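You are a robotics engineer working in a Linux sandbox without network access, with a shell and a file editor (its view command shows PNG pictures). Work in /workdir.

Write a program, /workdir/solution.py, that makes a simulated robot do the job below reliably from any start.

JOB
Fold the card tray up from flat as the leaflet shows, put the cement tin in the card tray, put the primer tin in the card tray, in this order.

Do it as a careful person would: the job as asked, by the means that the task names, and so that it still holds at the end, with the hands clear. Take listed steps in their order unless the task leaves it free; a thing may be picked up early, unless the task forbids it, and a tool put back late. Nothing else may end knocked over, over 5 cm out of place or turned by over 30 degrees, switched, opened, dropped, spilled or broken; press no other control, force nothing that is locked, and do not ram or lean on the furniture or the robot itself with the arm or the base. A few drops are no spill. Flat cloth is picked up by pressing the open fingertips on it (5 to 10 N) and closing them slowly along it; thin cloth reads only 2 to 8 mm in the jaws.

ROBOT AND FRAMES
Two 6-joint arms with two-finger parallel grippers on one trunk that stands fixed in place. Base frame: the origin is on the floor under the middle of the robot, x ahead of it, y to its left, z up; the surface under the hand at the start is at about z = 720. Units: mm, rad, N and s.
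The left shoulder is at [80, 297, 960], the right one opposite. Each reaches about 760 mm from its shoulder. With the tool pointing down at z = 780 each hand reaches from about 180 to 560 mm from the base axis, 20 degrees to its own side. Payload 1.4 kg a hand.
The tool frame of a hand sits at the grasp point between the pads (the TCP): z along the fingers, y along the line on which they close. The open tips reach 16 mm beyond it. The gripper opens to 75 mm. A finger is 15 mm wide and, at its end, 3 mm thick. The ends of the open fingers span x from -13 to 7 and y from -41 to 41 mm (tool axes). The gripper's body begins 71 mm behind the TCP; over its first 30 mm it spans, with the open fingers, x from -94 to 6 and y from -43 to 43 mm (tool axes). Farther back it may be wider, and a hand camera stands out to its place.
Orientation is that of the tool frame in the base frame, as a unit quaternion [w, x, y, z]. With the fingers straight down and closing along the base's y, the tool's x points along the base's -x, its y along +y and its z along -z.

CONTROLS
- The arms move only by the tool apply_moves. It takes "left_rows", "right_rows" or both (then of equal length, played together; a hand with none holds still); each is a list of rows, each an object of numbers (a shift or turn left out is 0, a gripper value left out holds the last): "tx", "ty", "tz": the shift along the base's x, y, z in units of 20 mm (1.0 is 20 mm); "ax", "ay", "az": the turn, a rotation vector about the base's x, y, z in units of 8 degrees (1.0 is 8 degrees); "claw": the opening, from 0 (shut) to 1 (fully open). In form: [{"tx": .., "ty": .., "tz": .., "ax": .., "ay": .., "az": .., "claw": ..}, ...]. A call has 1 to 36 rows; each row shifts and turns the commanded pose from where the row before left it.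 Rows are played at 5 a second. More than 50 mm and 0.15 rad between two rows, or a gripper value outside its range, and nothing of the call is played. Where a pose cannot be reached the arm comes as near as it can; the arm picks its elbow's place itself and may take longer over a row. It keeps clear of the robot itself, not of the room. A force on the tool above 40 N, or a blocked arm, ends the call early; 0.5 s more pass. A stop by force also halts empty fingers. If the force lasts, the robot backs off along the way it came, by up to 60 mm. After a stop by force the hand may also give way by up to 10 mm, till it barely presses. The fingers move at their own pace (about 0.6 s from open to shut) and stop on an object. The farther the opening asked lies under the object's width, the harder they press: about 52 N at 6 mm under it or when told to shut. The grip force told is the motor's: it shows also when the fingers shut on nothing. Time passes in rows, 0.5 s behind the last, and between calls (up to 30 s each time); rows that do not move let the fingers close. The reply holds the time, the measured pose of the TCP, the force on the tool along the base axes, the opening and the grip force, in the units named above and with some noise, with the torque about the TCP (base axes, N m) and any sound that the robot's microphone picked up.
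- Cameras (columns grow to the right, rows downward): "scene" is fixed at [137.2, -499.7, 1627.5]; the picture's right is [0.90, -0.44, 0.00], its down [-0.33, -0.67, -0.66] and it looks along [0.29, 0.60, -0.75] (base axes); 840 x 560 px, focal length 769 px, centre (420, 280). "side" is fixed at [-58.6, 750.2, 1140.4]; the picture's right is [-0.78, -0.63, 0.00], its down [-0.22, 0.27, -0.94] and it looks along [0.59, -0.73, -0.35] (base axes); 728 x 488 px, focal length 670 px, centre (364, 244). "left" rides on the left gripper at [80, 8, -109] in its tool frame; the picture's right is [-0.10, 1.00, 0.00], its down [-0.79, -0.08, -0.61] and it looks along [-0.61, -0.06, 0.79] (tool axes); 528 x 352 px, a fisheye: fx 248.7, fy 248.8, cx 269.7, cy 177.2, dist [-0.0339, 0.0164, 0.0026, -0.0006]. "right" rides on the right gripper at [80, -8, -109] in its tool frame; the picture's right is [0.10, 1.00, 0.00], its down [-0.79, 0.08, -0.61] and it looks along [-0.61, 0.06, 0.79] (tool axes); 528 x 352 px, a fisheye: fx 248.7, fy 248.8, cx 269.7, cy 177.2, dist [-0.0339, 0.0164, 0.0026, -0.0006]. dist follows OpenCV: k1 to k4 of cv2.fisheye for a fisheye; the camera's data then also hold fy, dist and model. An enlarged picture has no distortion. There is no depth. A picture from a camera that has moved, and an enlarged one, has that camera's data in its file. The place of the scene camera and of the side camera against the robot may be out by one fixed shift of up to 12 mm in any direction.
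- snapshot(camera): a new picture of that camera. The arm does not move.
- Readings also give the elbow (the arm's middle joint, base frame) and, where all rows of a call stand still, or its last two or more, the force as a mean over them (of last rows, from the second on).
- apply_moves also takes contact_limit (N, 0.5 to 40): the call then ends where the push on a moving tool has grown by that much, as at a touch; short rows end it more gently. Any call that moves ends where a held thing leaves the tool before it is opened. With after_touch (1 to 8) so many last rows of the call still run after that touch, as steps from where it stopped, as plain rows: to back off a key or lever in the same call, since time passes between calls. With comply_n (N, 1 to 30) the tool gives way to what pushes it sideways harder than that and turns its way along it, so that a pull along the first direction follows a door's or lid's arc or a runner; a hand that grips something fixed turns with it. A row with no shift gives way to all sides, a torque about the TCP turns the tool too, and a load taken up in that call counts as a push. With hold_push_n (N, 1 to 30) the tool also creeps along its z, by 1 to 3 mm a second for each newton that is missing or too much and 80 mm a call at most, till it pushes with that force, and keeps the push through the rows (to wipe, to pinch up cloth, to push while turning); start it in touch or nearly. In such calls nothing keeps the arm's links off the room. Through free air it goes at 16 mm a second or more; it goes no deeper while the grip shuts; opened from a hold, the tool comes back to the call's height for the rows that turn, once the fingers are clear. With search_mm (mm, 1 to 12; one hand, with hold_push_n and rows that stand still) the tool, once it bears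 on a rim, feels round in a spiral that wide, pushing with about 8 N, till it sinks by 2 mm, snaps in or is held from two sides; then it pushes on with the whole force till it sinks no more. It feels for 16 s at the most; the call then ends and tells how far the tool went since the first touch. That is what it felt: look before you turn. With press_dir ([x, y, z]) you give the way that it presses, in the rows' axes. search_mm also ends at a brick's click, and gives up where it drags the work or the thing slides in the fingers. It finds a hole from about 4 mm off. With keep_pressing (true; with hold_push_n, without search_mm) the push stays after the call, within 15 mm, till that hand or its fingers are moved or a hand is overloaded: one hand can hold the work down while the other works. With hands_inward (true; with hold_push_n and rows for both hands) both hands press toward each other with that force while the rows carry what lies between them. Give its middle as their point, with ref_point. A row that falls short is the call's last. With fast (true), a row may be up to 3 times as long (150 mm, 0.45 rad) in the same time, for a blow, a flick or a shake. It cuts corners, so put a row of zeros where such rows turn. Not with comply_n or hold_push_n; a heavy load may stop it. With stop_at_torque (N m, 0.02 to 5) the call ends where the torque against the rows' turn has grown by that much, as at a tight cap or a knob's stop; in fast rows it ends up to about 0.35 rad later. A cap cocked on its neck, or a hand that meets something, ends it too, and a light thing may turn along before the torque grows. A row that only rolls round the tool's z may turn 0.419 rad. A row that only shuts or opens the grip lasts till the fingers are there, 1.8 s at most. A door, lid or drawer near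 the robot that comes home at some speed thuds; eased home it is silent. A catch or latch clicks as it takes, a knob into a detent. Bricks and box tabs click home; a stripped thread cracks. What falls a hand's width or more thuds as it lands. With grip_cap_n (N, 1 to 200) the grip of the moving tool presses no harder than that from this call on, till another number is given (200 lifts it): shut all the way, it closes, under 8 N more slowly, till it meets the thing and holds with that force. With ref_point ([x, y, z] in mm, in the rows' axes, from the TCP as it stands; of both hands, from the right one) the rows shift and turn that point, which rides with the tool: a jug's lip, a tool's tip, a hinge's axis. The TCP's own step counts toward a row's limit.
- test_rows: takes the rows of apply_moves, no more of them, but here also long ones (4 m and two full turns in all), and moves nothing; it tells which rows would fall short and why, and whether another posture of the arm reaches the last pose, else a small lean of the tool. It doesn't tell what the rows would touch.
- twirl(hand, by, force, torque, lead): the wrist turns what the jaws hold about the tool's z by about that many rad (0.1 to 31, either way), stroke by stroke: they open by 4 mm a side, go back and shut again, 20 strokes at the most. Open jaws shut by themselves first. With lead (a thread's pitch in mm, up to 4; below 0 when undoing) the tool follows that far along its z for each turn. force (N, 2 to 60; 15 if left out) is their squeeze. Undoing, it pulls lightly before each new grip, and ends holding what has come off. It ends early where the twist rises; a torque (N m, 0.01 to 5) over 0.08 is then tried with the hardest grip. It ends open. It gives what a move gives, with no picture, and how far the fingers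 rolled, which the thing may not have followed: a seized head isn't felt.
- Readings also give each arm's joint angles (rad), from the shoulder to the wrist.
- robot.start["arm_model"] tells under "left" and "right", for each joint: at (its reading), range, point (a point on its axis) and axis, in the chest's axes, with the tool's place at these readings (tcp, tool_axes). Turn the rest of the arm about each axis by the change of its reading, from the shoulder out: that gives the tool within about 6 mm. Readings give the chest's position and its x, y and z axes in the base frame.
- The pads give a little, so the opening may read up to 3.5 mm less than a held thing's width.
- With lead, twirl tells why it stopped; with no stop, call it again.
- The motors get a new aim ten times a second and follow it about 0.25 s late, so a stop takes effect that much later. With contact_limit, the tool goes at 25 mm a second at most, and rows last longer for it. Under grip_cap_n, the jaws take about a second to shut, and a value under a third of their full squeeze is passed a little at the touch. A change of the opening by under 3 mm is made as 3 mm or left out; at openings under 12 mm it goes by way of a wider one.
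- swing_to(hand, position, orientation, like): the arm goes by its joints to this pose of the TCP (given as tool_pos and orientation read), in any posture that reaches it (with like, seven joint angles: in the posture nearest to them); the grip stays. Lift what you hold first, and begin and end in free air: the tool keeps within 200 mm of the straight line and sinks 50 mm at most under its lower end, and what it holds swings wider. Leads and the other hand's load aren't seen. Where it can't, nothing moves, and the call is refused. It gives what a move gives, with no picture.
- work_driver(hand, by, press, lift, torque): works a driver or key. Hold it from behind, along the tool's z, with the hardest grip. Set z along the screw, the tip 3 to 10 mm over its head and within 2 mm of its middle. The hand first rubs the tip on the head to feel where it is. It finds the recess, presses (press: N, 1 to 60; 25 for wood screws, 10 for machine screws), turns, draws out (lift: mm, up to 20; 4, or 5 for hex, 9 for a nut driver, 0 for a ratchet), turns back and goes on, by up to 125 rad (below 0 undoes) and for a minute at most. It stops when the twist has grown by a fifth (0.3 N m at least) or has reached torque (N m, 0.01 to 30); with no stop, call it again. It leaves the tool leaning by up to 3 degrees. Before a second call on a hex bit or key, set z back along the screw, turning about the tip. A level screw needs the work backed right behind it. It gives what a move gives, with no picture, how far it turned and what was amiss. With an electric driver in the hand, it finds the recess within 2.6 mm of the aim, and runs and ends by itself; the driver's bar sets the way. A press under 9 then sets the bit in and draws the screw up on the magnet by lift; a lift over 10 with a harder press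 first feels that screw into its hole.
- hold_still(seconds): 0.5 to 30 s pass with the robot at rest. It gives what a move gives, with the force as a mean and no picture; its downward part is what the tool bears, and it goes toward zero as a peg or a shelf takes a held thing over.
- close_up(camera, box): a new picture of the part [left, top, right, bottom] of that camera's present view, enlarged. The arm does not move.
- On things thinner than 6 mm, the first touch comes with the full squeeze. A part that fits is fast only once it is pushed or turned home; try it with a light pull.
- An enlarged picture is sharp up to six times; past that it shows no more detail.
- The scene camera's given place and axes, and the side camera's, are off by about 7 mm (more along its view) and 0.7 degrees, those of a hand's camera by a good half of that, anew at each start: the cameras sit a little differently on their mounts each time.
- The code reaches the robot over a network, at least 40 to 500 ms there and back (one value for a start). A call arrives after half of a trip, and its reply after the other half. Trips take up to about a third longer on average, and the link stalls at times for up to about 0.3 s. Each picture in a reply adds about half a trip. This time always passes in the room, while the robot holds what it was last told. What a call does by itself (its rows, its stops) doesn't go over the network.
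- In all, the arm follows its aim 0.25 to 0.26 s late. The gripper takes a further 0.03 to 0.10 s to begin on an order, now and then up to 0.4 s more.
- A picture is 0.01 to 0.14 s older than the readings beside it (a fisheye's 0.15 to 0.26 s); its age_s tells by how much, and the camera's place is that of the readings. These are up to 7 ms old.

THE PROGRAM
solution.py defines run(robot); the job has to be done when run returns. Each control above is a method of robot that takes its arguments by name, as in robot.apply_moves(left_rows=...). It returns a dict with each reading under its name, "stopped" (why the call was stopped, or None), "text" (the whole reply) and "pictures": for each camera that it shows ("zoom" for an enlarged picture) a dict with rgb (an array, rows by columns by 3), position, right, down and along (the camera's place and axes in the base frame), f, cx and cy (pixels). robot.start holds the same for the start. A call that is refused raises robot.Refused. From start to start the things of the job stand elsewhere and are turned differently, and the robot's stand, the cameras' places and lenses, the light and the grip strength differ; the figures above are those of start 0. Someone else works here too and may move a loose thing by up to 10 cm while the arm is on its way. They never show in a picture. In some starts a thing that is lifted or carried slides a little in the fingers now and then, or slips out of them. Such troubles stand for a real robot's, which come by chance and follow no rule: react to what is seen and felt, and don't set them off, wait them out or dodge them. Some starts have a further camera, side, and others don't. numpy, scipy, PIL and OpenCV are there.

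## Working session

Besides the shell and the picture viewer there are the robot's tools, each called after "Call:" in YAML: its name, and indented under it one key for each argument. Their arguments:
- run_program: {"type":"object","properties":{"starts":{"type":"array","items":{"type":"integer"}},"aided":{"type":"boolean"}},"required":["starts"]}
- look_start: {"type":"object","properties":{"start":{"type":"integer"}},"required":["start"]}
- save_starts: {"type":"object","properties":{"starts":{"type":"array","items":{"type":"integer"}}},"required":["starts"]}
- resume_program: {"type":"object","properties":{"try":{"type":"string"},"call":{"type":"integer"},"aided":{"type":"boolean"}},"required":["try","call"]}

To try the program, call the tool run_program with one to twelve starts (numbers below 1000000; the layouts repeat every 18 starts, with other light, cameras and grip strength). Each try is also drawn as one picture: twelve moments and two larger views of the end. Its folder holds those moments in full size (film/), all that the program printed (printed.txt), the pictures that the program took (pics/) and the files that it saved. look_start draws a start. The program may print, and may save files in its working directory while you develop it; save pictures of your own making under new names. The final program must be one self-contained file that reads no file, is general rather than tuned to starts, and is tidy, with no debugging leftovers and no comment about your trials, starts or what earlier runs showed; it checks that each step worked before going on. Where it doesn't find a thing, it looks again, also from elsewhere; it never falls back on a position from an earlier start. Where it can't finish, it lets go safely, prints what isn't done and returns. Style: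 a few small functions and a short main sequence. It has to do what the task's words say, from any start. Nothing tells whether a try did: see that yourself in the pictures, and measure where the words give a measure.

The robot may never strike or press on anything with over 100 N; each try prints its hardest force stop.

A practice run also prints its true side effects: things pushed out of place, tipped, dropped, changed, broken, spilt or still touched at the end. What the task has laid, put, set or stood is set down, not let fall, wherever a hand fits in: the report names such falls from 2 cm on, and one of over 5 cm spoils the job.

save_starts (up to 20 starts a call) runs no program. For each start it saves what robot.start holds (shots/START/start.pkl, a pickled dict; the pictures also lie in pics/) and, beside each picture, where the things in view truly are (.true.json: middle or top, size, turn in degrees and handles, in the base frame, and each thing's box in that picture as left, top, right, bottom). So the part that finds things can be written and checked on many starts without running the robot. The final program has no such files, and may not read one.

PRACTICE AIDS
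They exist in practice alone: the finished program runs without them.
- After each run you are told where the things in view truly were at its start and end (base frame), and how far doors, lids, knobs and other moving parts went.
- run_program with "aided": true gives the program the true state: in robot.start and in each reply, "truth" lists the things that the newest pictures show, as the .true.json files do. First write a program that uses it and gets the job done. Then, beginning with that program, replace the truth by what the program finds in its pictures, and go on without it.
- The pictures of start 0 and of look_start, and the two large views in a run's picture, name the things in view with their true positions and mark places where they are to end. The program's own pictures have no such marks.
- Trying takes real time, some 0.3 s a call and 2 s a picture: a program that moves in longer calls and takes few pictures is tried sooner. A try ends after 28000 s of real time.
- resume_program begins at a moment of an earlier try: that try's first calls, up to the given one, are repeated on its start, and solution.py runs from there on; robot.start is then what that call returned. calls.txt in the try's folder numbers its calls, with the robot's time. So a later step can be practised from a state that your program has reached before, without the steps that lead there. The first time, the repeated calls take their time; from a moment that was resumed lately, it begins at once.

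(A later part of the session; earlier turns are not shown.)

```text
truly, at the end (base frame, mm): card tray middle [380.0, 193.0, 721.0], turned -78.0 degrees; cement tin middle [377.0, 224.0, 758.0], turned -40.0 degrees; card tray inside top [384.0, 194.0, 723.0], turned -78.0 degrees; primer tin middle [391.0, 140.0, 758.0], turned -45.0 degrees; card tray left wall top middle [359.0, 296.0, 769.0], turned to 91.9 degrees (shut 90.0, open 0.0); card tray left outer wall middle [358.0, 300.0, 746.0], turned to 89.4 degrees (shut 90.0, open 0.0); card tray left inner wall middle [360.0, 293.0, 746.0], turned to 87.2 degrees (shut 90.0, open 0.0); card tray left back ear middle [388.0, 302.0, 744.0], turned to 89.4 degrees (shut 90.0, open 0.0); card tray left front ear middle [330.0, 290.0, 744.0], turned to 89.4 degrees (shut 90.0, open 0.0); card tray right wall top middle [401.0, 90.0, 769.0], turned to 92.5 degrees (shut 90.0, open 0.0); card tray right front ear middle [372.0, 84.0, 744.0], turned to 89.4 degrees (shut 90.0, open 0.0); card tray right outer wall middle [402.0, 87.0, 746.0], turned to 89.4 degrees (shut 90.0, open 0.0); card tray right inner wall middle [400.0, 94.0, 746.0], turned to 86.7 degrees (shut 90.0, open 0.0); card tray right back ear middle [430.0, 96.0, 744.0], turned to 89.4 degrees (shut 90.0, open 0.0); blue t-shirt middle [513.0, -356.0, 765.0], its own corners (two of the hem, then the upper outer ends) [[613.0, -400.0, 722.0], [580.0, -381.0, 721.0], [610.0, -316.0, 750.0], [610.0, -331.0, 724.0]], the middle of its top edge [455.0, -334.0, 798.0], 12% lying open; tin board middle [567.0, -30.0, 724.0], turned -71.0 degrees
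truly, parts that move: card tray left front ear turns from 90 (shut) to 0 (open) degrees: 0 at the start, -7.2 to 148.3 on the way, 89.4 at the end; card tray front wall turns from 90 (shut) to 0 (open) degrees: -0 at the start, -0 to 139.8 on the way, 89.3 at the end; card tray left wall top turns from 90 (shut) to 0 (open) degrees: -0 at the start, -0 to 99.7 on the way, 91.9 at the end; card tray left inner wall turns from 90 (shut) to 0 (open) degrees: -0 at the start, -0 to 110.4 on the way, 87.2 at the end; card tray left outer wall turns from 90 (shut) to 0 (open) degrees: 0 at the start, 0 to 90.6 on the way, 89.4 at the end; card tray right front ear turns from 90 (shut) to 0 (open) degrees: 0 at the start, -4.4 to 152.8 on the way, 89.4 at the end; card tray right outer wall turns from 90 (shut) to 0 (open) degrees: 0 at the start, -1.4 to 90.6 on the way, 89.4 at the end; card tray right wall top turns from 90 (shut) to 0 (open) degrees: -0 at the start, -0 to 99.6 on the way, 92.5 at the end
The tray is folded, and both tins stand in it.

start 318: the program ran to its end; ended at 642 s after 364 calls; force stops 0; side effects: none; picture: runs/077_start318/film.png
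truly, at the start (base frame, mm): card tray middle [483.0, 283.0, 721.0], turned -82.0 degrees; cement tin middle [483.0, -102.0, 764.0], turned -25.0 degrees; card tray inside top [487.0, 284.0, 723.0], turned -82.0 degrees; primer tin middle [526.0, -12.0, 764.0], turned -25.0 degrees; blue t-shirt middle [513.0, -356.0, 765.0], its own corners (two of the hem, then the upper outer ends) [[613.0, -400.0, 722.0], [580.0, -381.0, 721.0], [610.0, -316.0, 750.0], [610.0, -331.0, 724.0]], the middle of its top edge [455.0, -334.0, 798.0], 12% lying open; card tray left front ear middle [391.0, 398.0, 721.0], turned to 0.0 degrees (shut 90.0, open 0.0); card tray left inner wall middle [456.0, 468.0, 721.0], turned to -0.0 degrees (shut 90.0, open 0.0); card tray left wall top middle [460.0, 441.0, 721.0], turned to -0.0 degrees (shut 90.0, open 0.0); card tray left outer wall middle [464.0, 414.0, 721.0], turned to 0.0 degrees (shut 90.0, open 0.0); card tray front wall middle [408.0, 272.0, 721.0], turned to -0.0 degrees (shut 90.0, open 0.0); card tray left back ear middle [538.0, 420.0, 721.0], turned to 0.0 degrees (shut 90.0, open 0.0)
truly, at the end (base frame, mm): card tray middle [371.0, 195.0, 721.0], turned -81.0 degrees; cement tin middle [366.0, 219.0, 758.0], turned 9.0 degrees; card tray inside top [375.0, 195.0, 723.0], turned -81.0 degrees; primer tin middle [378.0, 138.0, 758.0], turned -2.0 degrees; card tray left wall top middle [354.0, 298.0, 769.0], turned to 92.0 degrees (shut 90.0, open 0.0); card tray left outer wall middle [354.0, 302.0, 746.0], turned to 89.4 degrees (shut 90.0, open 0.0); card tray left back ear middle [383.0, 303.0, 744.0], turned to 89.4 degrees (shut 90.0, open 0.0); card tray left inner wall middle [355.0, 295.0, 746.0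], turned to 87.1 degrees (shut 90.0, open 0.0); card tray left front ear middle [325.0, 293.0, 744.0], turned to 89.4 degrees (shut 90.0, open 0.0); tin board middle [504.0, -57.0, 724.0], turned -25.0 degrees; card tray right wall top middle [388.0, 91.0, 769.0], turned to 91.4 degrees (shut 90.0, open 0.0); card tray right front ear middle [359.0, 86.0, 744.0], turned to 89.4 degrees (shut 90.0, open 0.0); card tray right outer wall middle [389.0, 87.0, 746.0], turned to 89.4 degrees (shut 90.0, open 0.0); card tray right inner wall middle [388.0, 95.0, 746.0], turned to 87.7 degrees (shut 90.0, open 0.0); card tray right back ear middle [418.0, 96.0, 744.0], turned to 89.4 degrees (shut 90.0, open 0.0); blue t-shirt middle [513.0, -356.0, 765.0], its own corners (two of the hem, then the upper outer ends) [[613.0, -400.0, 722.0], [580.0, -381.0, 721.0], [610.0, -316.0, 750.0], [610.0, -331.0, 724.0]], the middle of its top edge [455.0, -334.0, 798.0], 12% lying open
truly, parts that move: card tray left front ear turns from 90 (shut) to 0 (open) degrees: 0 at the start, -6.7 to 153.9 on the way, 89.4 at the end; card tray left inner wall turns from 90 (shut) to 0 (open) degrees: -0 at the start, -0 to 99.1 on the way, 87.1 at the end; card tray left wall top turns from 90 (shut) to 0 (open) degrees: -0 at the start, -0 to 99.6 on the way, 92 at the end; card tray left outer wall turns from 90 (shut) to 0 (open) degrees: 0 at the start, 0 to 90.6 on the way, 89.4 at the end; card tray front wall turns from 90 (shut) to 0 (open) degrees: -0 at the start, -0 to 139.2 on the way, 89.3 at the end; card tray left back ear turns from 90 (shut) to 0 (open) degrees: 0 at the start, -0.7 to 152.3 on the way, 89.4 at the end; card tray right front ear turns from 90 (shut) to 0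 (open) degrees: 0 at the start, -3.8 to 153.5 on the way, 89.4 at the end; card tray right outer wall turns from 90 (shut) to 0 (open) degrees: 0 at the start, -2.2 to 90.7 on the way, 89.4 at the end
The tray is folded, and both tins stand in it.

start 319: the program ran to its end; ended at 787 s after 405 calls; force stops 0; side effects: none; picture: runs/077_start319/film.png
truly, at the start (base frame, mm): card tray middle [442.0, 273.0, 721.0], turned -95.0 degrees; cement tin middle [483.0, -54.0, 764.0], turned -116.0 degrees; card tray inside top [446.0, 273.0, 723.0], turned -95.0 degrees; primer tin middle [573.0, -97.0, 764.0], turned -116.0 degrees; blue t-shirt middle [463.0, -406.0, 765.0], its own corners (two of the hem, then the upper outer ends) [[563.0, -450.0, 722.0], [530.0, -431.0, 721.0], [560.0, -366.0, 750.0], [560.0, -381.0, 724.0]], the middle of its top edge [405.0, -384.0, 798.0], 12% lying open; card tray front wall middle [367.0, 279.0, 721.0], turned to -0.0 degrees (shut 90.0, open 0.0); card tray left front ear middle [378.0, 406.0, 721.0], turned to 0.0 degrees (shut 90.0, open 0.0); card tray right front ear middle [358.0, 152.0, 721.0], turned to 0.0 degrees (shut 90.0, open 0.0); card tray left outer wall middle [452.0, 405.0, 721.0], turned to 0.0 degrees (shut 90.0, open 0.0); card tray right outer wall middle [432.0, 141.0, 721.0], turned to 0.0 degrees (shut 90.0, open 0.0); card tray left wall top middle [455.0, 433.0, 721.0], turned to -0.0 degrees (shut 90.0, open 0.0); card tray back wall middle [517.0, 267.0, 721.0], turned to -0.0 degrees (shut 90.0, open 0.0); card tray right wall top middle [429.0, 114.0, 721.0], turned to -0.0 degrees (shut 90.0, open 0.0); card tray left inner wall middle [457.0, 459.0,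 721.0], turned to -0.0 degrees (shut 90.0, open 0.0); card tray right inner wall middle [427.0, 87.0, 721.0], turned to -0.0 degrees (shut 90.0, open 0.0); card tray left back ear middle [526.0, 394.0, 721.0], turned to 0.0 degrees (shut 90.0, open 0.0)
truly, at the end (base frame, mm): card tray middle [348.0, 195.0, 721.0], turned -80.0 degrees; cement tin middle [339.0, 216.0, 758.0], turned -84.0 degrees; card tray inside top [352.0, 195.0, 723.0], turned -80.0 degrees; primer tin middle [354.0, 140.0, 758.0], turned -82.0 degrees; card tray left wall top middle [329.0, 298.0, 769.0], turned to 92.1 degrees (shut 90.0, open 0.0); card tray left outer wall middle [328.0, 302.0, 746.0], turned to 89.4 degrees (shut 90.0, open 0.0); card tray left inner wall middle [330.0, 295.0, 746.0], turned to 87.0 degrees (shut 90.0, open 0.0); card tray right wall top middle [366.0, 91.0, 769.0], turned to 90.7 degrees (shut 90.0, open 0.0); card tray right front ear middle [337.0, 86.0, 744.0], turned to 89.4 degrees (shut 90.0, open 0.0); tin board middle [528.0, -75.0, 724.0], turned -116.0 degrees; card tray right outer wall middle [367.0, 88.0, 746.0], turned to 89.4 degrees (shut 90.0, open 0.0); card tray right inner wall middle [366.0, 95.0, 746.0], turned to 88.4 degrees (shut 90.0, open 0.0); card tray right back ear middle [396.0, 97.0, 744.0], turned to 89.4 degrees (shut 90.0, open 0.0); card tray back wall middle [399.0, 204.0, 746.0], turned to 89.4 degrees (shut 90.0, open 0.0); card tray front wall middle [297.0, 186.0, 746.0], turned to 89.3 degrees (shut 90.0, open 0.0); blue t-shirt middle [463.0, -406.0, 765.0], its own corners (two of the hem, then the upper outer ends) [[563.0, -450.0, 722.0], [530.0, -431.0, 721.0], [560.0, -366.0, 750.0], [560.0, -381.0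, 724.0]], the middle of its top edge [405.0, -384.0, 798.0], 12% lying open
truly, parts that move: card tray front wall turns from 90 (shut) to 0 (open) degrees: -0 at the start, -0 to 139.2 on the way, 89.3 at the end; card tray left front ear turns from 90 (shut) to 0 (open) degrees: 0 at the start, -6.3 to 150.6 on the way, 89.4 at the end; card tray right front ear turns from 90 (shut) to 0 (open) degrees: 0 at the start, -3.4 to 155.4 on the way, 89.4 at the end; card tray left outer wall turns from 90 (shut) to 0 (open) degrees: 0 at the start, -0.1 to 90.6 on the way, 89.4 at the end; card tray right outer wall turns from 90 (shut) to 0 (open) degrees: 0 at the start, -1.1 to 90.6 on the way, 89.4 at the end; card tray left wall top turns from 90 (shut) to 0 (open) degrees: -0 at the start, -0 to 99.7 on the way, 92.1 at the end; card tray back wall turns from 90 (shut) to 0 (open) degrees: -0 at the start, -0 to 126.3 on the way, 89.4 at the end; card tray right wall top turns from 90 (shut) to 0 (open) degrees: -0 at the start, -0 to 99.5 on the way, 90.7 at the end
The tray is folded, and both tins stand in it.

start 320: the program ran to its end; ended at 699 s after 393 calls; force stops 0; side effects: none; picture: runs/077_start320/film.png
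truly, at the start (base frame, mm): card tray middle [377.0, 121.0, 721.0], turned -110.0 degrees; cement tin middle [530.0, -112.0, 764.0], turned 99.0 degrees; card tray inside top [380.0, 120.0, 723.0], turned -110.0 degrees; primer tin middle [432.0, -128.0, 764.0], turned 99.0 degrees; blue t-shirt middle [464.0, -456.0, 765.0], its own corners (two of the hem, then the upper outer ends) [[563.0, -500.0, 722.0], [530.0, -481.0, 721.0], [560.0, -416.0, 750.0], [561.0, -431.0, 724.0]], the middle of its top edge [405.0, -434.0, 798.0], 12% lying open; card tray front wall middle [306.0, 147.0, 721.0], turned to -0.0 degrees (shut 90.0, open 0.0); card tray right front ear middle [263.0, 28.0, 721.0], turned to 0.0 degrees (shut 90.0, open 0.0); card tray left front ear middle [351.0, 266.0, 721.0], turned to 0.0 degrees (shut 90.0, open 0.0); card tray right outer wall middle [331.0, -3.0, 721.0], turned to 0.0 degrees (shut 90.0, open 0.0); card tray left outer wall middle [422.0, 246.0, 721.0], turned to 0.0 degrees (shut 90.0, open 0.0); card tray back wall middle [448.0, 95.0, 721.0], turned to -0.0 degrees (shut 90.0, open 0.0); card tray right wall top middle [322.0, -29.0, 721.0], turned to -0.0 degrees (shut 90.0, open 0.0); card tray left wall top middle [431.0, 272.0, 721.0], turned to -0.0 degrees (shut 90.0, open 0.0); card tray right inner wall middle [313.0, -54.0, 721.0], turned to -0.0 degrees (shut 90.0, open 0.0); card tray right back ear middle [403.0, -23.0, 721.0], turned to 0.0 degrees (shut 90.0, open 0.0); card tray left back ear middle [490.0, 215.0, 721.0], turned to 0.0 degrees (shut 90.0, open 0.0)
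truly, at the end (base frame, mm): card tray middle [352.0, 189.0, 721.0], turned -80.0 degrees; cement tin middle [344.0, 213.0, 758.0], turned 127.0 degrees; card tray inside top [356.0, 190.0, 723.0], turned -80.0 degrees; primer tin middle [360.0, 137.0, 758.0], turned 130.0 degrees; card tray left wall top middle [333.0, 293.0, 769.0], turned to 92.7 degrees (shut 90.0, open 0.0); card tray left outer wall middle [333.0, 296.0, 746.0], turned to 89.4 degrees (shut 90.0, open 0.0); card tray left inner wall middle [334.0, 289.0, 746.0], turned to 86.5 degrees (shut 90.0, open 0.0); tin board middle [481.0, -120.0, 724.0], turned 99.0 degrees; card tray right wall top middle [370.0, 85.0, 770.0], turned to 88.5 degrees (shut 90.0, open 0.0); card tray right front ear middle [340.0, 80.0, 744.0], turned to 89.4 degrees (shut 90.0, open 0.0); card tray right outer wall middle [370.0, 82.0, 746.0], turned to 89.4 degrees (shut 90.0, open 0.0); card tray right inner wall middle [369.0, 89.0, 746.0], turned to 90.6 degrees (shut 90.0, open 0.0); card tray right back ear middle [399.0, 91.0, 744.0], turned to 89.4 degrees (shut 90.0, open 0.0); card tray back wall middle [403.0, 198.0, 746.0], turned to 89.3 degrees (shut 90.0, open 0.0); card tray front wall middle [301.0, 180.0, 746.0], turned to 89.4 degrees (shut 90.0, open 0.0); blue t-shirt middle [464.0, -456.0, 765.0], its own corners (two of the hem, then the upper outer ends) [[563.0, -500.0, 722.0], [530.0, -481.0, 721.0], [560.0, -416.0, 750.0], [561.0, -431.0, 724.0]], the middle of its top edge [405.0, -434.0, 798.0], 12% lying open
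truly, parts that move: card tray front wall turns from 90 (shut) to 0 (open) degrees: -0 at the start, -0 to 139.6 on the way, 89.4 at the end; card tray right front ear turns from 90 (shut) to 0 (open) degrees: 0 at the start, -4.3 to 152.9 on the way, 89.4 at the end; card tray left front ear turns from 90 (shut) to 0 (open) degrees: 0 at the start, -8.2 to 154.1 on the way, 89.4 at the end; card tray right outer wall turns from 90 (shut) to 0 (open) degrees: 0 at the start, -1.6 to 90.7 on the way, 89.4 at the end; card tray left outer wall turns from 90 (shut) to 0 (open) degrees: 0 at the start, -0.2 to 90.6 on the way, 89.4 at the end; card tray back wall turns from 90 (shut) to 0 (open) degrees: -0 at the start, -0 to 126.9 on the way, 89.3 at the end; card tray right wall top turns from 90 (shut) to 0 (open) degrees: -0 at the start, -0 to 99.5 on the way, 88.5 at the end; card tray left wall top turns from 90 (shut) to 0 (open) degrees: -0 at the start, -0 to 99.7 on the way, 92.7 at the end
The tray is folded, and both tins stand in it.

start 321: the program ran to its end; ended at 714 s after 379 calls; force stops 0; side effects: none; picture: runs/077_start321/film.png
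truly, at the start (base frame, mm): card tray middle [382.0, 384.0, 721.0], turned 106.0 degrees; cement tin middle [346.0, -28.0, 764.0], turned -100.0 degrees; card tray inside top [378.0, 383.0, 723.0], turned 106.0 degrees; primer tin middle [445.0, -45.0, 764.0], turned -100.0 degrees; card tray back wall middle [309.0, 363.0, 721.0], turned to -0.0 degrees (shut 90.0, open 0.0); tin board middle [395.0, -36.0, 724.0], turned -100.0 degrees; card tray right back ear middle [276.0, 486.0, 721.0], turned to 0.0 degrees (shut 90.0, open 0.0); card tray left back ear middle [344.0, 242.0, 721.0], turned to 0.0 degrees (shut 90.0, open 0.0); card tray right outer wall middle [346.0, 511.0, 721.0], turned to 0.0 degrees (shut 90.0, open 0.0); card tray right wall top middle [339.0, 538.0, 721.0], turned to -0.0 degrees (shut 90.0, open 0.0); card tray left outer wall middle [417.0, 256.0, 721.0], turned to 0.0 degrees (shut 90.0, open 0.0); card tray front wall middle [455.0, 404.0, 721.0], turned to -0.0 degrees (shut 90.0, open 0.0); card tray right inner wall middle [332.0, 563.0, 721.0], turned to -0.0 degrees (shut 90.0, open 0.0); card tray left wall top middle [424.0, 230.0, 721.0], turned to -0.0 degrees (shut 90.0, open 0.0); card tray right front ear middle [419.0, 526.0, 721.0], turned to 0.0 degrees (shut 90.0, open 0.0); card tray left inner wall middle [432.0, 204.0, 721.0], turned to -0.0 degrees (shut 90.0, open 0.0)
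truly, at the end (base frame, mm): card tray middle [360.0, 192.0, 721.0], turned 101.0 degrees; cement tin middle [354.0, 218.0, 758.0], turned -83.0 degrees; card tray inside top [356.0, 192.0, 723.0], turned 101.0 degrees; primer tin middle [370.0, 138.0, 758.0], turned -79.0 degrees; card tray right wall top middle [340.0, 296.0, 769.0], turned to 92.0 degrees (shut 90.0, open 0.0); card tray right outer wall middle [340.0, 299.0, 746.0], turned to 89.4 degrees (shut 90.0, open 0.0); tin board middle [395.0, -36.0, 724.0], turned -100.0 degrees; card tray right inner wall middle [341.0, 292.0, 746.0], turned to 87.1 degrees (shut 90.0, open 0.0); card tray right back ear middle [311.0, 290.0, 744.0], turned to 89.4 degrees (shut 90.0, open 0.0); card tray left wall top middle [379.0, 89.0, 769.0], turned to 90.9 degrees (shut 90.0, open 0.0); card tray left back ear middle [350.0, 84.0, 744.0], turned to 89.4 degrees (shut 90.0, open 0.0); blue t-shirt middle [463.0, -356.0, 765.0], its own corners (two of the hem, then the upper outer ends) [[563.0, -400.0, 722.0], [530.0, -381.0, 721.0], [560.0, -316.0, 750.0], [560.0, -331.0, 724.0]], the middle of its top edge [405.0, -334.0, 798.0], 12% lying open; card tray left outer wall middle [380.0, 86.0, 746.0], turned to 89.4 degrees (shut 90.0, open 0.0); card tray left inner wall middle [378.0, 93.0, 746.0], turned to 88.3 degrees (shut 90.0, open 0.0); card tray left front ear middle [408.0, 94.0, 744.0], turned to 89.4 degrees (shut 90.0, open 0.0); card tray front wall middle [411.0, 202.0, 746.0], turned to 89.4 degrees (shut 90.0, open 0.0)
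truly, parts that move: card tray back wall turns from 90 (shut) to 0 (open) degrees: -0 at the start, -0 to 139.5 on the way, 89.3 at the end; card tray right back ear turns from 90 (shut) to 0 (open) degrees: 0 at the start, -8.1 to 154.9 on the way, 89.4 at the end; card tray left back ear turns from 90 (shut) to 0 (open) degrees: 0 at the start, -4.3 to 153.5 on the way, 89.4 at the end; card tray right outer wall turns from 90 (shut) to 0 (open) degrees: 0 at the start, 0 to 90.6 on the way, 89.4 at the end; card tray right wall top turns from 90 (shut) to 0 (open) degrees: -0 at the start, -0 to 99.7 on the way, 92 at the end; card tray left outer wall turns from 90 (shut) to 0 (open) degrees: 0 at the start, -1.4 to 90.7 on the way, 89.4 at the end; card tray front wall turns from 90 (shut) to 0 (open) degrees: -0 at the start, -0 to 125.8 on the way, 89.4 at the end; card tray right inner wall turns from 90 (shut) to 0 (open) degrees: -0 at the start, -0 to 110.8 on the way, 87.1 at the end
The tray is folded, and both tins stand in it.

start 322: the program ran to its end; ended at 792 s after 386 calls; force stops 1, the hardest at 40 N; side effects: none; picture: runs/077_start322/film.png
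truly, at the start (base frame, mm): card tray middle [488.0, 136.0, 721.0], turned -65.0 degrees; cement tin middle [533.0, -253.0, 764.0], turned 69.0 degrees; card tray inside top [491.0, 138.0, 723.0], turned -65.0 degrees; primer tin middle [440.0, -217.0, 764.0], turned 69.0 degrees; blue t-shirt middle [563.0, -506.0, 765.0], its own corners (two of the hem, then the upper outer ends) [[663.0, -550.0, 722.0], [630.0, -531.0, 721.0], [660.0, -466.0, 750.0], [660.0, -481.0, 724.0]], the middle of its top edge [505.0, -484.0, 798.0], 12% lying open; card tray left inner wall middle [410.0, 306.0, 721.0], turned to -0.0 degrees (shut 90.0, open 0.0); card tray left wall top middle [421.0, 282.0, 721.0], turned to -0.0 degrees (shut 90.0, open 0.0); card tray left front ear middle [367.0, 221.0, 721.0], turned to 0.0 degrees (shut 90.0, open 0.0); card tray left outer wall middle [432.0, 257.0, 721.0], turned to 0.0 degrees (shut 90.0, open 0.0); tin board middle [487.0, -235.0, 724.0], turned 69.0 degrees; card tray left back ear middle [502.0, 283.0, 721.0], turned to 0.0 degrees (shut 90.0, open 0.0)
truly, at the end (base frame, mm): card tray middle [426.0, 197.0, 721.0], turned -80.0 degrees; cement tin middle [422.0, 226.0, 758.0], turned 120.0 degrees; card tray inside top [430.0, 198.0, 723.0], turned -80.0 degrees; primer tin middle [432.0, 142.0, 758.0], turned 107.0 degrees; card tray left wall top middle [408.0, 301.0, 769.0], turned to 91.9 degrees (shut 90.0, open 0.0); card tray left outer wall middle [408.0, 304.0, 746.0], turned to 89.4 degrees (shut 90.0, open 0.0); card tray left inner wall middle [409.0, 297.0, 746.0], turned to 87.2 degrees (shut 90.0, open 0.0); tin board middle [487.0, -235.0, 724.0], turned 69.0 degrees; card tray right wall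 top middle [443.0, 93.0, 769.0], turned to 90.5 degrees (shut 90.0, open 0.0); card tray right front ear middle [414.0, 88.0, 744.0], turned to 89.4 degrees (shut 90.0, open 0.0); card tray right outer wall middle [444.0, 90.0, 746.0], turned to 89.4 degrees (shut 90.0, open 0.0); card tray right inner wall middle [443.0, 97.0, 746.0], turned to 88.6 degrees (shut 90.0, open 0.0); card tray right back ear middle [472.0, 98.0, 744.0], turned to 89.4 degrees (shut 90.0, open 0.0); card tray front wall middle [375.0, 188.0, 746.0], turned to 89.5 degrees (shut 90.0, open 0.0); card tray back wall middle [477.0, 206.0, 746.0], turned to 89.6 degrees (shut 90.0, open 0.0)
truly, parts that move: card tray left inner wall turns from 90 (shut) to 0 (open) degrees: -0 at the start, -0 to 111.8 on the way, 87.2 at the end; card tray left wall top turns from 90 (shut) to 0 (open) degrees: -0 at the start, -0 to 99.8 on the way, 91.9 at the end; card tray left front ear turns from 90 (shut) to 0 (open) degrees: 0 at the start, -8.3 to 154.1 on the way, 89.4 at the end; card tray left outer wall turns from 90 (shut) to 0 (open) degrees: 0 at the start, 0 to 90.6 on the way, 89.4 at the end; card tray left back ear turns from 90 (shut) to 0 (open) degrees: 0 at the start, 0 to 153.9 on the way, 89.4 at the end; card tray front wall turns from 90 (shut) to 0 (open) degrees: -0 at the start, -0 to 139.6 on the way, 89.5 at the end; card tray back wall turns from 90 (shut) to 0 (open) degrees: -0 at the start, -0 to 126.9 on the way, 89.6 at the end; card tray right front ear turns from 90 (shut) to 0 (open) degrees: 0 at the start, -4.4 to 154.2 on the way, 89.4 at the end
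The tray is folded, and both tins stand in it.

start 323: the program ran to its end; ended at 683 s after 378 calls; force stops 0; side effects: none; picture: runs/077_start323/film.png
truly, at the start (base frame, mm): card tray middle [421.0, 262.0, 721.0], turned -91.0 degrees; cement tin middle [475.0, -132.0, 764.0], turned 69.0 degrees; card tray inside top [425.0, 262.0, 723.0], turned -91.0 degrees; primer tin middle [382.0, -96.0, 764.0], turned 69.0 degrees; blue t-shirt middle [463.0, -406.0, 765.0], its own corners (two of the hem, then the upper outer ends) [[563.0, -450.0, 722.0], [530.0, -431.0, 721.0], [560.0, -366.0, 750.0], [560.0, -381.0, 724.0]], the middle of its top edge [405.0, -384.0, 798.0], 12% lying open; card tray right front ear middle [345.0, 136.0, 721.0], turned to 0.0 degrees (shut 90.0, open 0.0); card tray front wall middle [345.0, 263.0, 721.0], turned to -0.0 degrees (shut 90.0, open 0.0); card tray right outer wall middle [419.0, 129.0, 721.0], turned to 0.0 degrees (shut 90.0, open 0.0); card tray right wall top middle [418.0, 102.0, 721.0], turned to -0.0 degrees (shut 90.0, open 0.0); card tray right inner wall middle [418.0, 75.0, 721.0], turned to -0.0 degrees (shut 90.0, open 0.0); card tray left front ear middle [349.0, 390.0, 721.0], turned to 0.0 degrees (shut 90.0, open 0.0); card tray right back ear middle [493.0, 133.0, 721.0], turned to 0.0 degrees (shut 90.0, open 0.0); card tray back wall middle [497.0, 260.0, 721.0], turned to -0.0 degrees (shut 90.0, open 0.0); card tray left outer wall middle [423.0, 394.0, 721.0], turned to 0.0 degrees (shut 90.0, open 0.0); tin board middle [429.0, -114.0, 724.0], turned 69.0 degrees; card tray left wall top middle [424.0, 421.0, 721.0], turned to -0.0 degrees (shut 90.0,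 open 0.0)
truly, at the end (base frame, mm): card tray middle [349.0, 183.0, 721.0], turned -80.0 degrees; cement tin middle [342.0, 208.0, 758.0], turned 107.0 degrees; card tray inside top [353.0, 184.0, 723.0], turned -80.0 degrees; primer tin middle [358.0, 131.0, 758.0], turned 91.0 degrees; card tray left wall top middle [330.0, 287.0, 769.0], turned to 92.7 degrees (shut 90.0, open 0.0); tin board middle [429.0, -114.0, 724.0], turned 69.0 degrees; card tray left outer wall middle [330.0, 290.0, 746.0], turned to 89.4 degrees (shut 90.0, open 0.0); card tray left back ear middle [359.0, 292.0, 744.0], turned to 89.4 degrees (shut 90.0, open 0.0); card tray left inner wall middle [331.0, 283.0, 746.0], turned to 86.4 degrees (shut 90.0, open 0.0); card tray right wall top middle [367.0, 80.0, 769.0], turned to 91.4 degrees (shut 90.0, open 0.0); card tray right outer wall middle [368.0, 76.0, 746.0], turned to 89.4 degrees (shut 90.0, open 0.0); card tray right inner wall middle [366.0, 83.0, 746.0], turned to 87.7 degrees (shut 90.0, open 0.0); card tray right back ear middle [396.0, 85.0, 744.0], turned to 89.4 degrees (shut 90.0, open 0.0); card tray back wall middle [400.0, 192.0, 746.0], turned to 89.4 degrees (shut 90.0, open 0.0); blue t-shirt middle [463.0, -406.0, 765.0], its own corners (two of the hem, then the upper outer ends) [[563.0, -450.0, 722.0], [530.0, -431.0, 721.0], [560.0, -366.0, 750.0], [560.0, -381.0, 724.0]], the middle of its top edge [405.0, -384.0, 798.0], 12% lying open; card tray front wall middle [298.0, 174.0, 746.0], turned to 89.4 degrees (shut 90.0, open 0.0)
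truly, parts that move: card tray right front ear turns from 90 (shut) to 0 (open) degrees: 0 at the start, -4.4 to 151.8 on the way, 89.4 at the end; card tray front wall turns from 90 (shut) to 0 (open) degrees: -0 at the start, -0 to 139.7 on the way, 89.4 at the end; card tray right outer wall turns from 90 (shut) to 0 (open) degrees: 0 at the start, -1.8 to 90.7 on the way, 89.4 at the end; card tray right wall top turns from 90 (shut) to 0 (open) degrees: -0 at the start, -0 to 99.6 on the way, 91.4 at the end; card tray right inner wall turns from 90 (shut) to 0 (open) degrees: -0 at the start, -0 to 110.6 on the way, 87.7 at the end; card tray left front ear turns from 90 (shut) to 0 (open) degrees: 0 at the start, -8.1 to 154.5 on the way, 89.4 at the end; card tray right back ear turns from 90 (shut) to 0 (open) degrees: 0 at the start, -0.4 to 153.5 on the way, 89.4 at the end; card tray back wall turns from 90 (shut) to 0 (open) degrees: -0 at the start, -0 to 125.7 on the way, 89.4 at the end
The tray is folded, and both tins stand in it.
```

```bash
cd /workdir
cmp solution.py final_v2.py && cmp solution.py runs/077_start322/solution.py && echo same; grep -c "open(\|pickle\|imwrite\|truth" solution.py
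cat runs/077_start322/printed.txt; grep -v "s apply_moves$\|s snapshot$" runs/077_start322/calls.txt | head; ls runs/077_start322/film
python3 - <<'E'
import re
L=[l.split() for l in open('/workdir/runs/077_start322/calls.txt') if l[0].isdigit()]
print(' '.join(f"{l[0]}:{float(l[1]):.0f}" for l in L if 'snapshot' in l[3] and int(l[0])>150))
import glob, cv2, numpy as np
ims=[]
for d in sorted(glob.glob('runs/077_start*')):
    f=sorted(glob.glob(d+'/film/*'))[-1]
    im=cv2.resize(cv2.imread(f),(420,280),interpolation=cv2.INTER_AREA)
    cv2.putText(im,d[-3:],(5,25),0,0.8,(0,0,255),2); ims.append(im)
cv2.imwrite('/tmp/ends.png',np.vstack([np.hstack(ims[i:i+3]) for i in range(0,12,3)]))
E
```

```text
same
0
The tray is folded, and both tins stand in it.
00_0s.png
01_31s.png
02_60s.png
03_92s.png
04_140s.png
05_176s.png
06_261s.png
07_327s.png
08_449s.png
09_616s.png
10_685s.png
11_792s.png
157:352 159:355 161:357 184:405 186:413 200:439 203:447 242:519 244:522 253:545 255:550 257:553 259:555 280:599 283:608 323:680 325:683 334:698 337:706 339:710 341:712 348:728 358:744 361:750 363:753 365:755 372:769 382:785
```

View /tmp/ends.png

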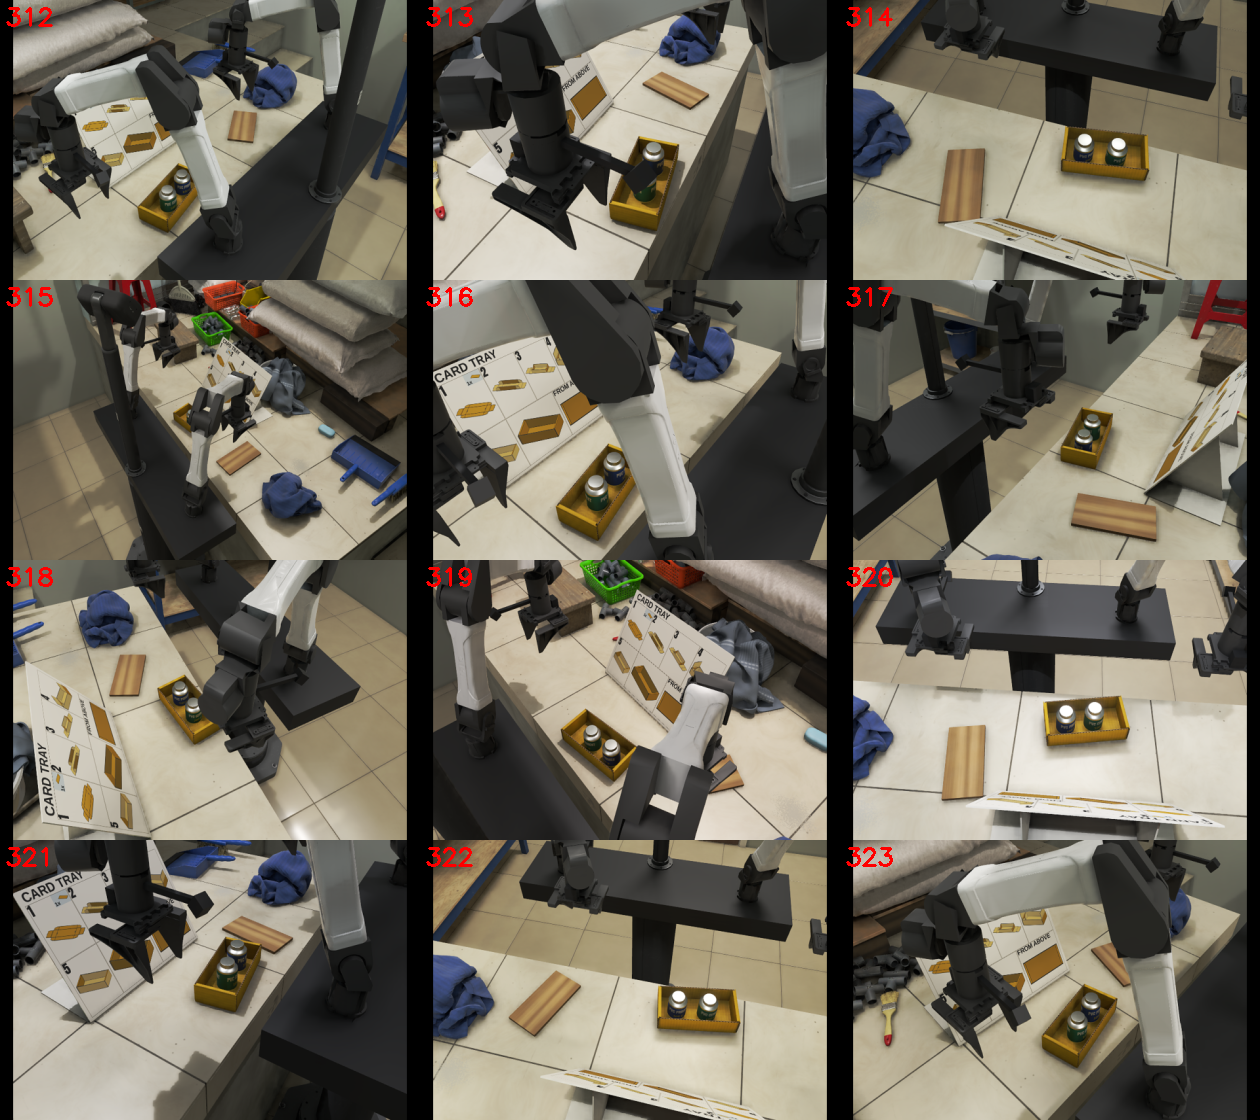

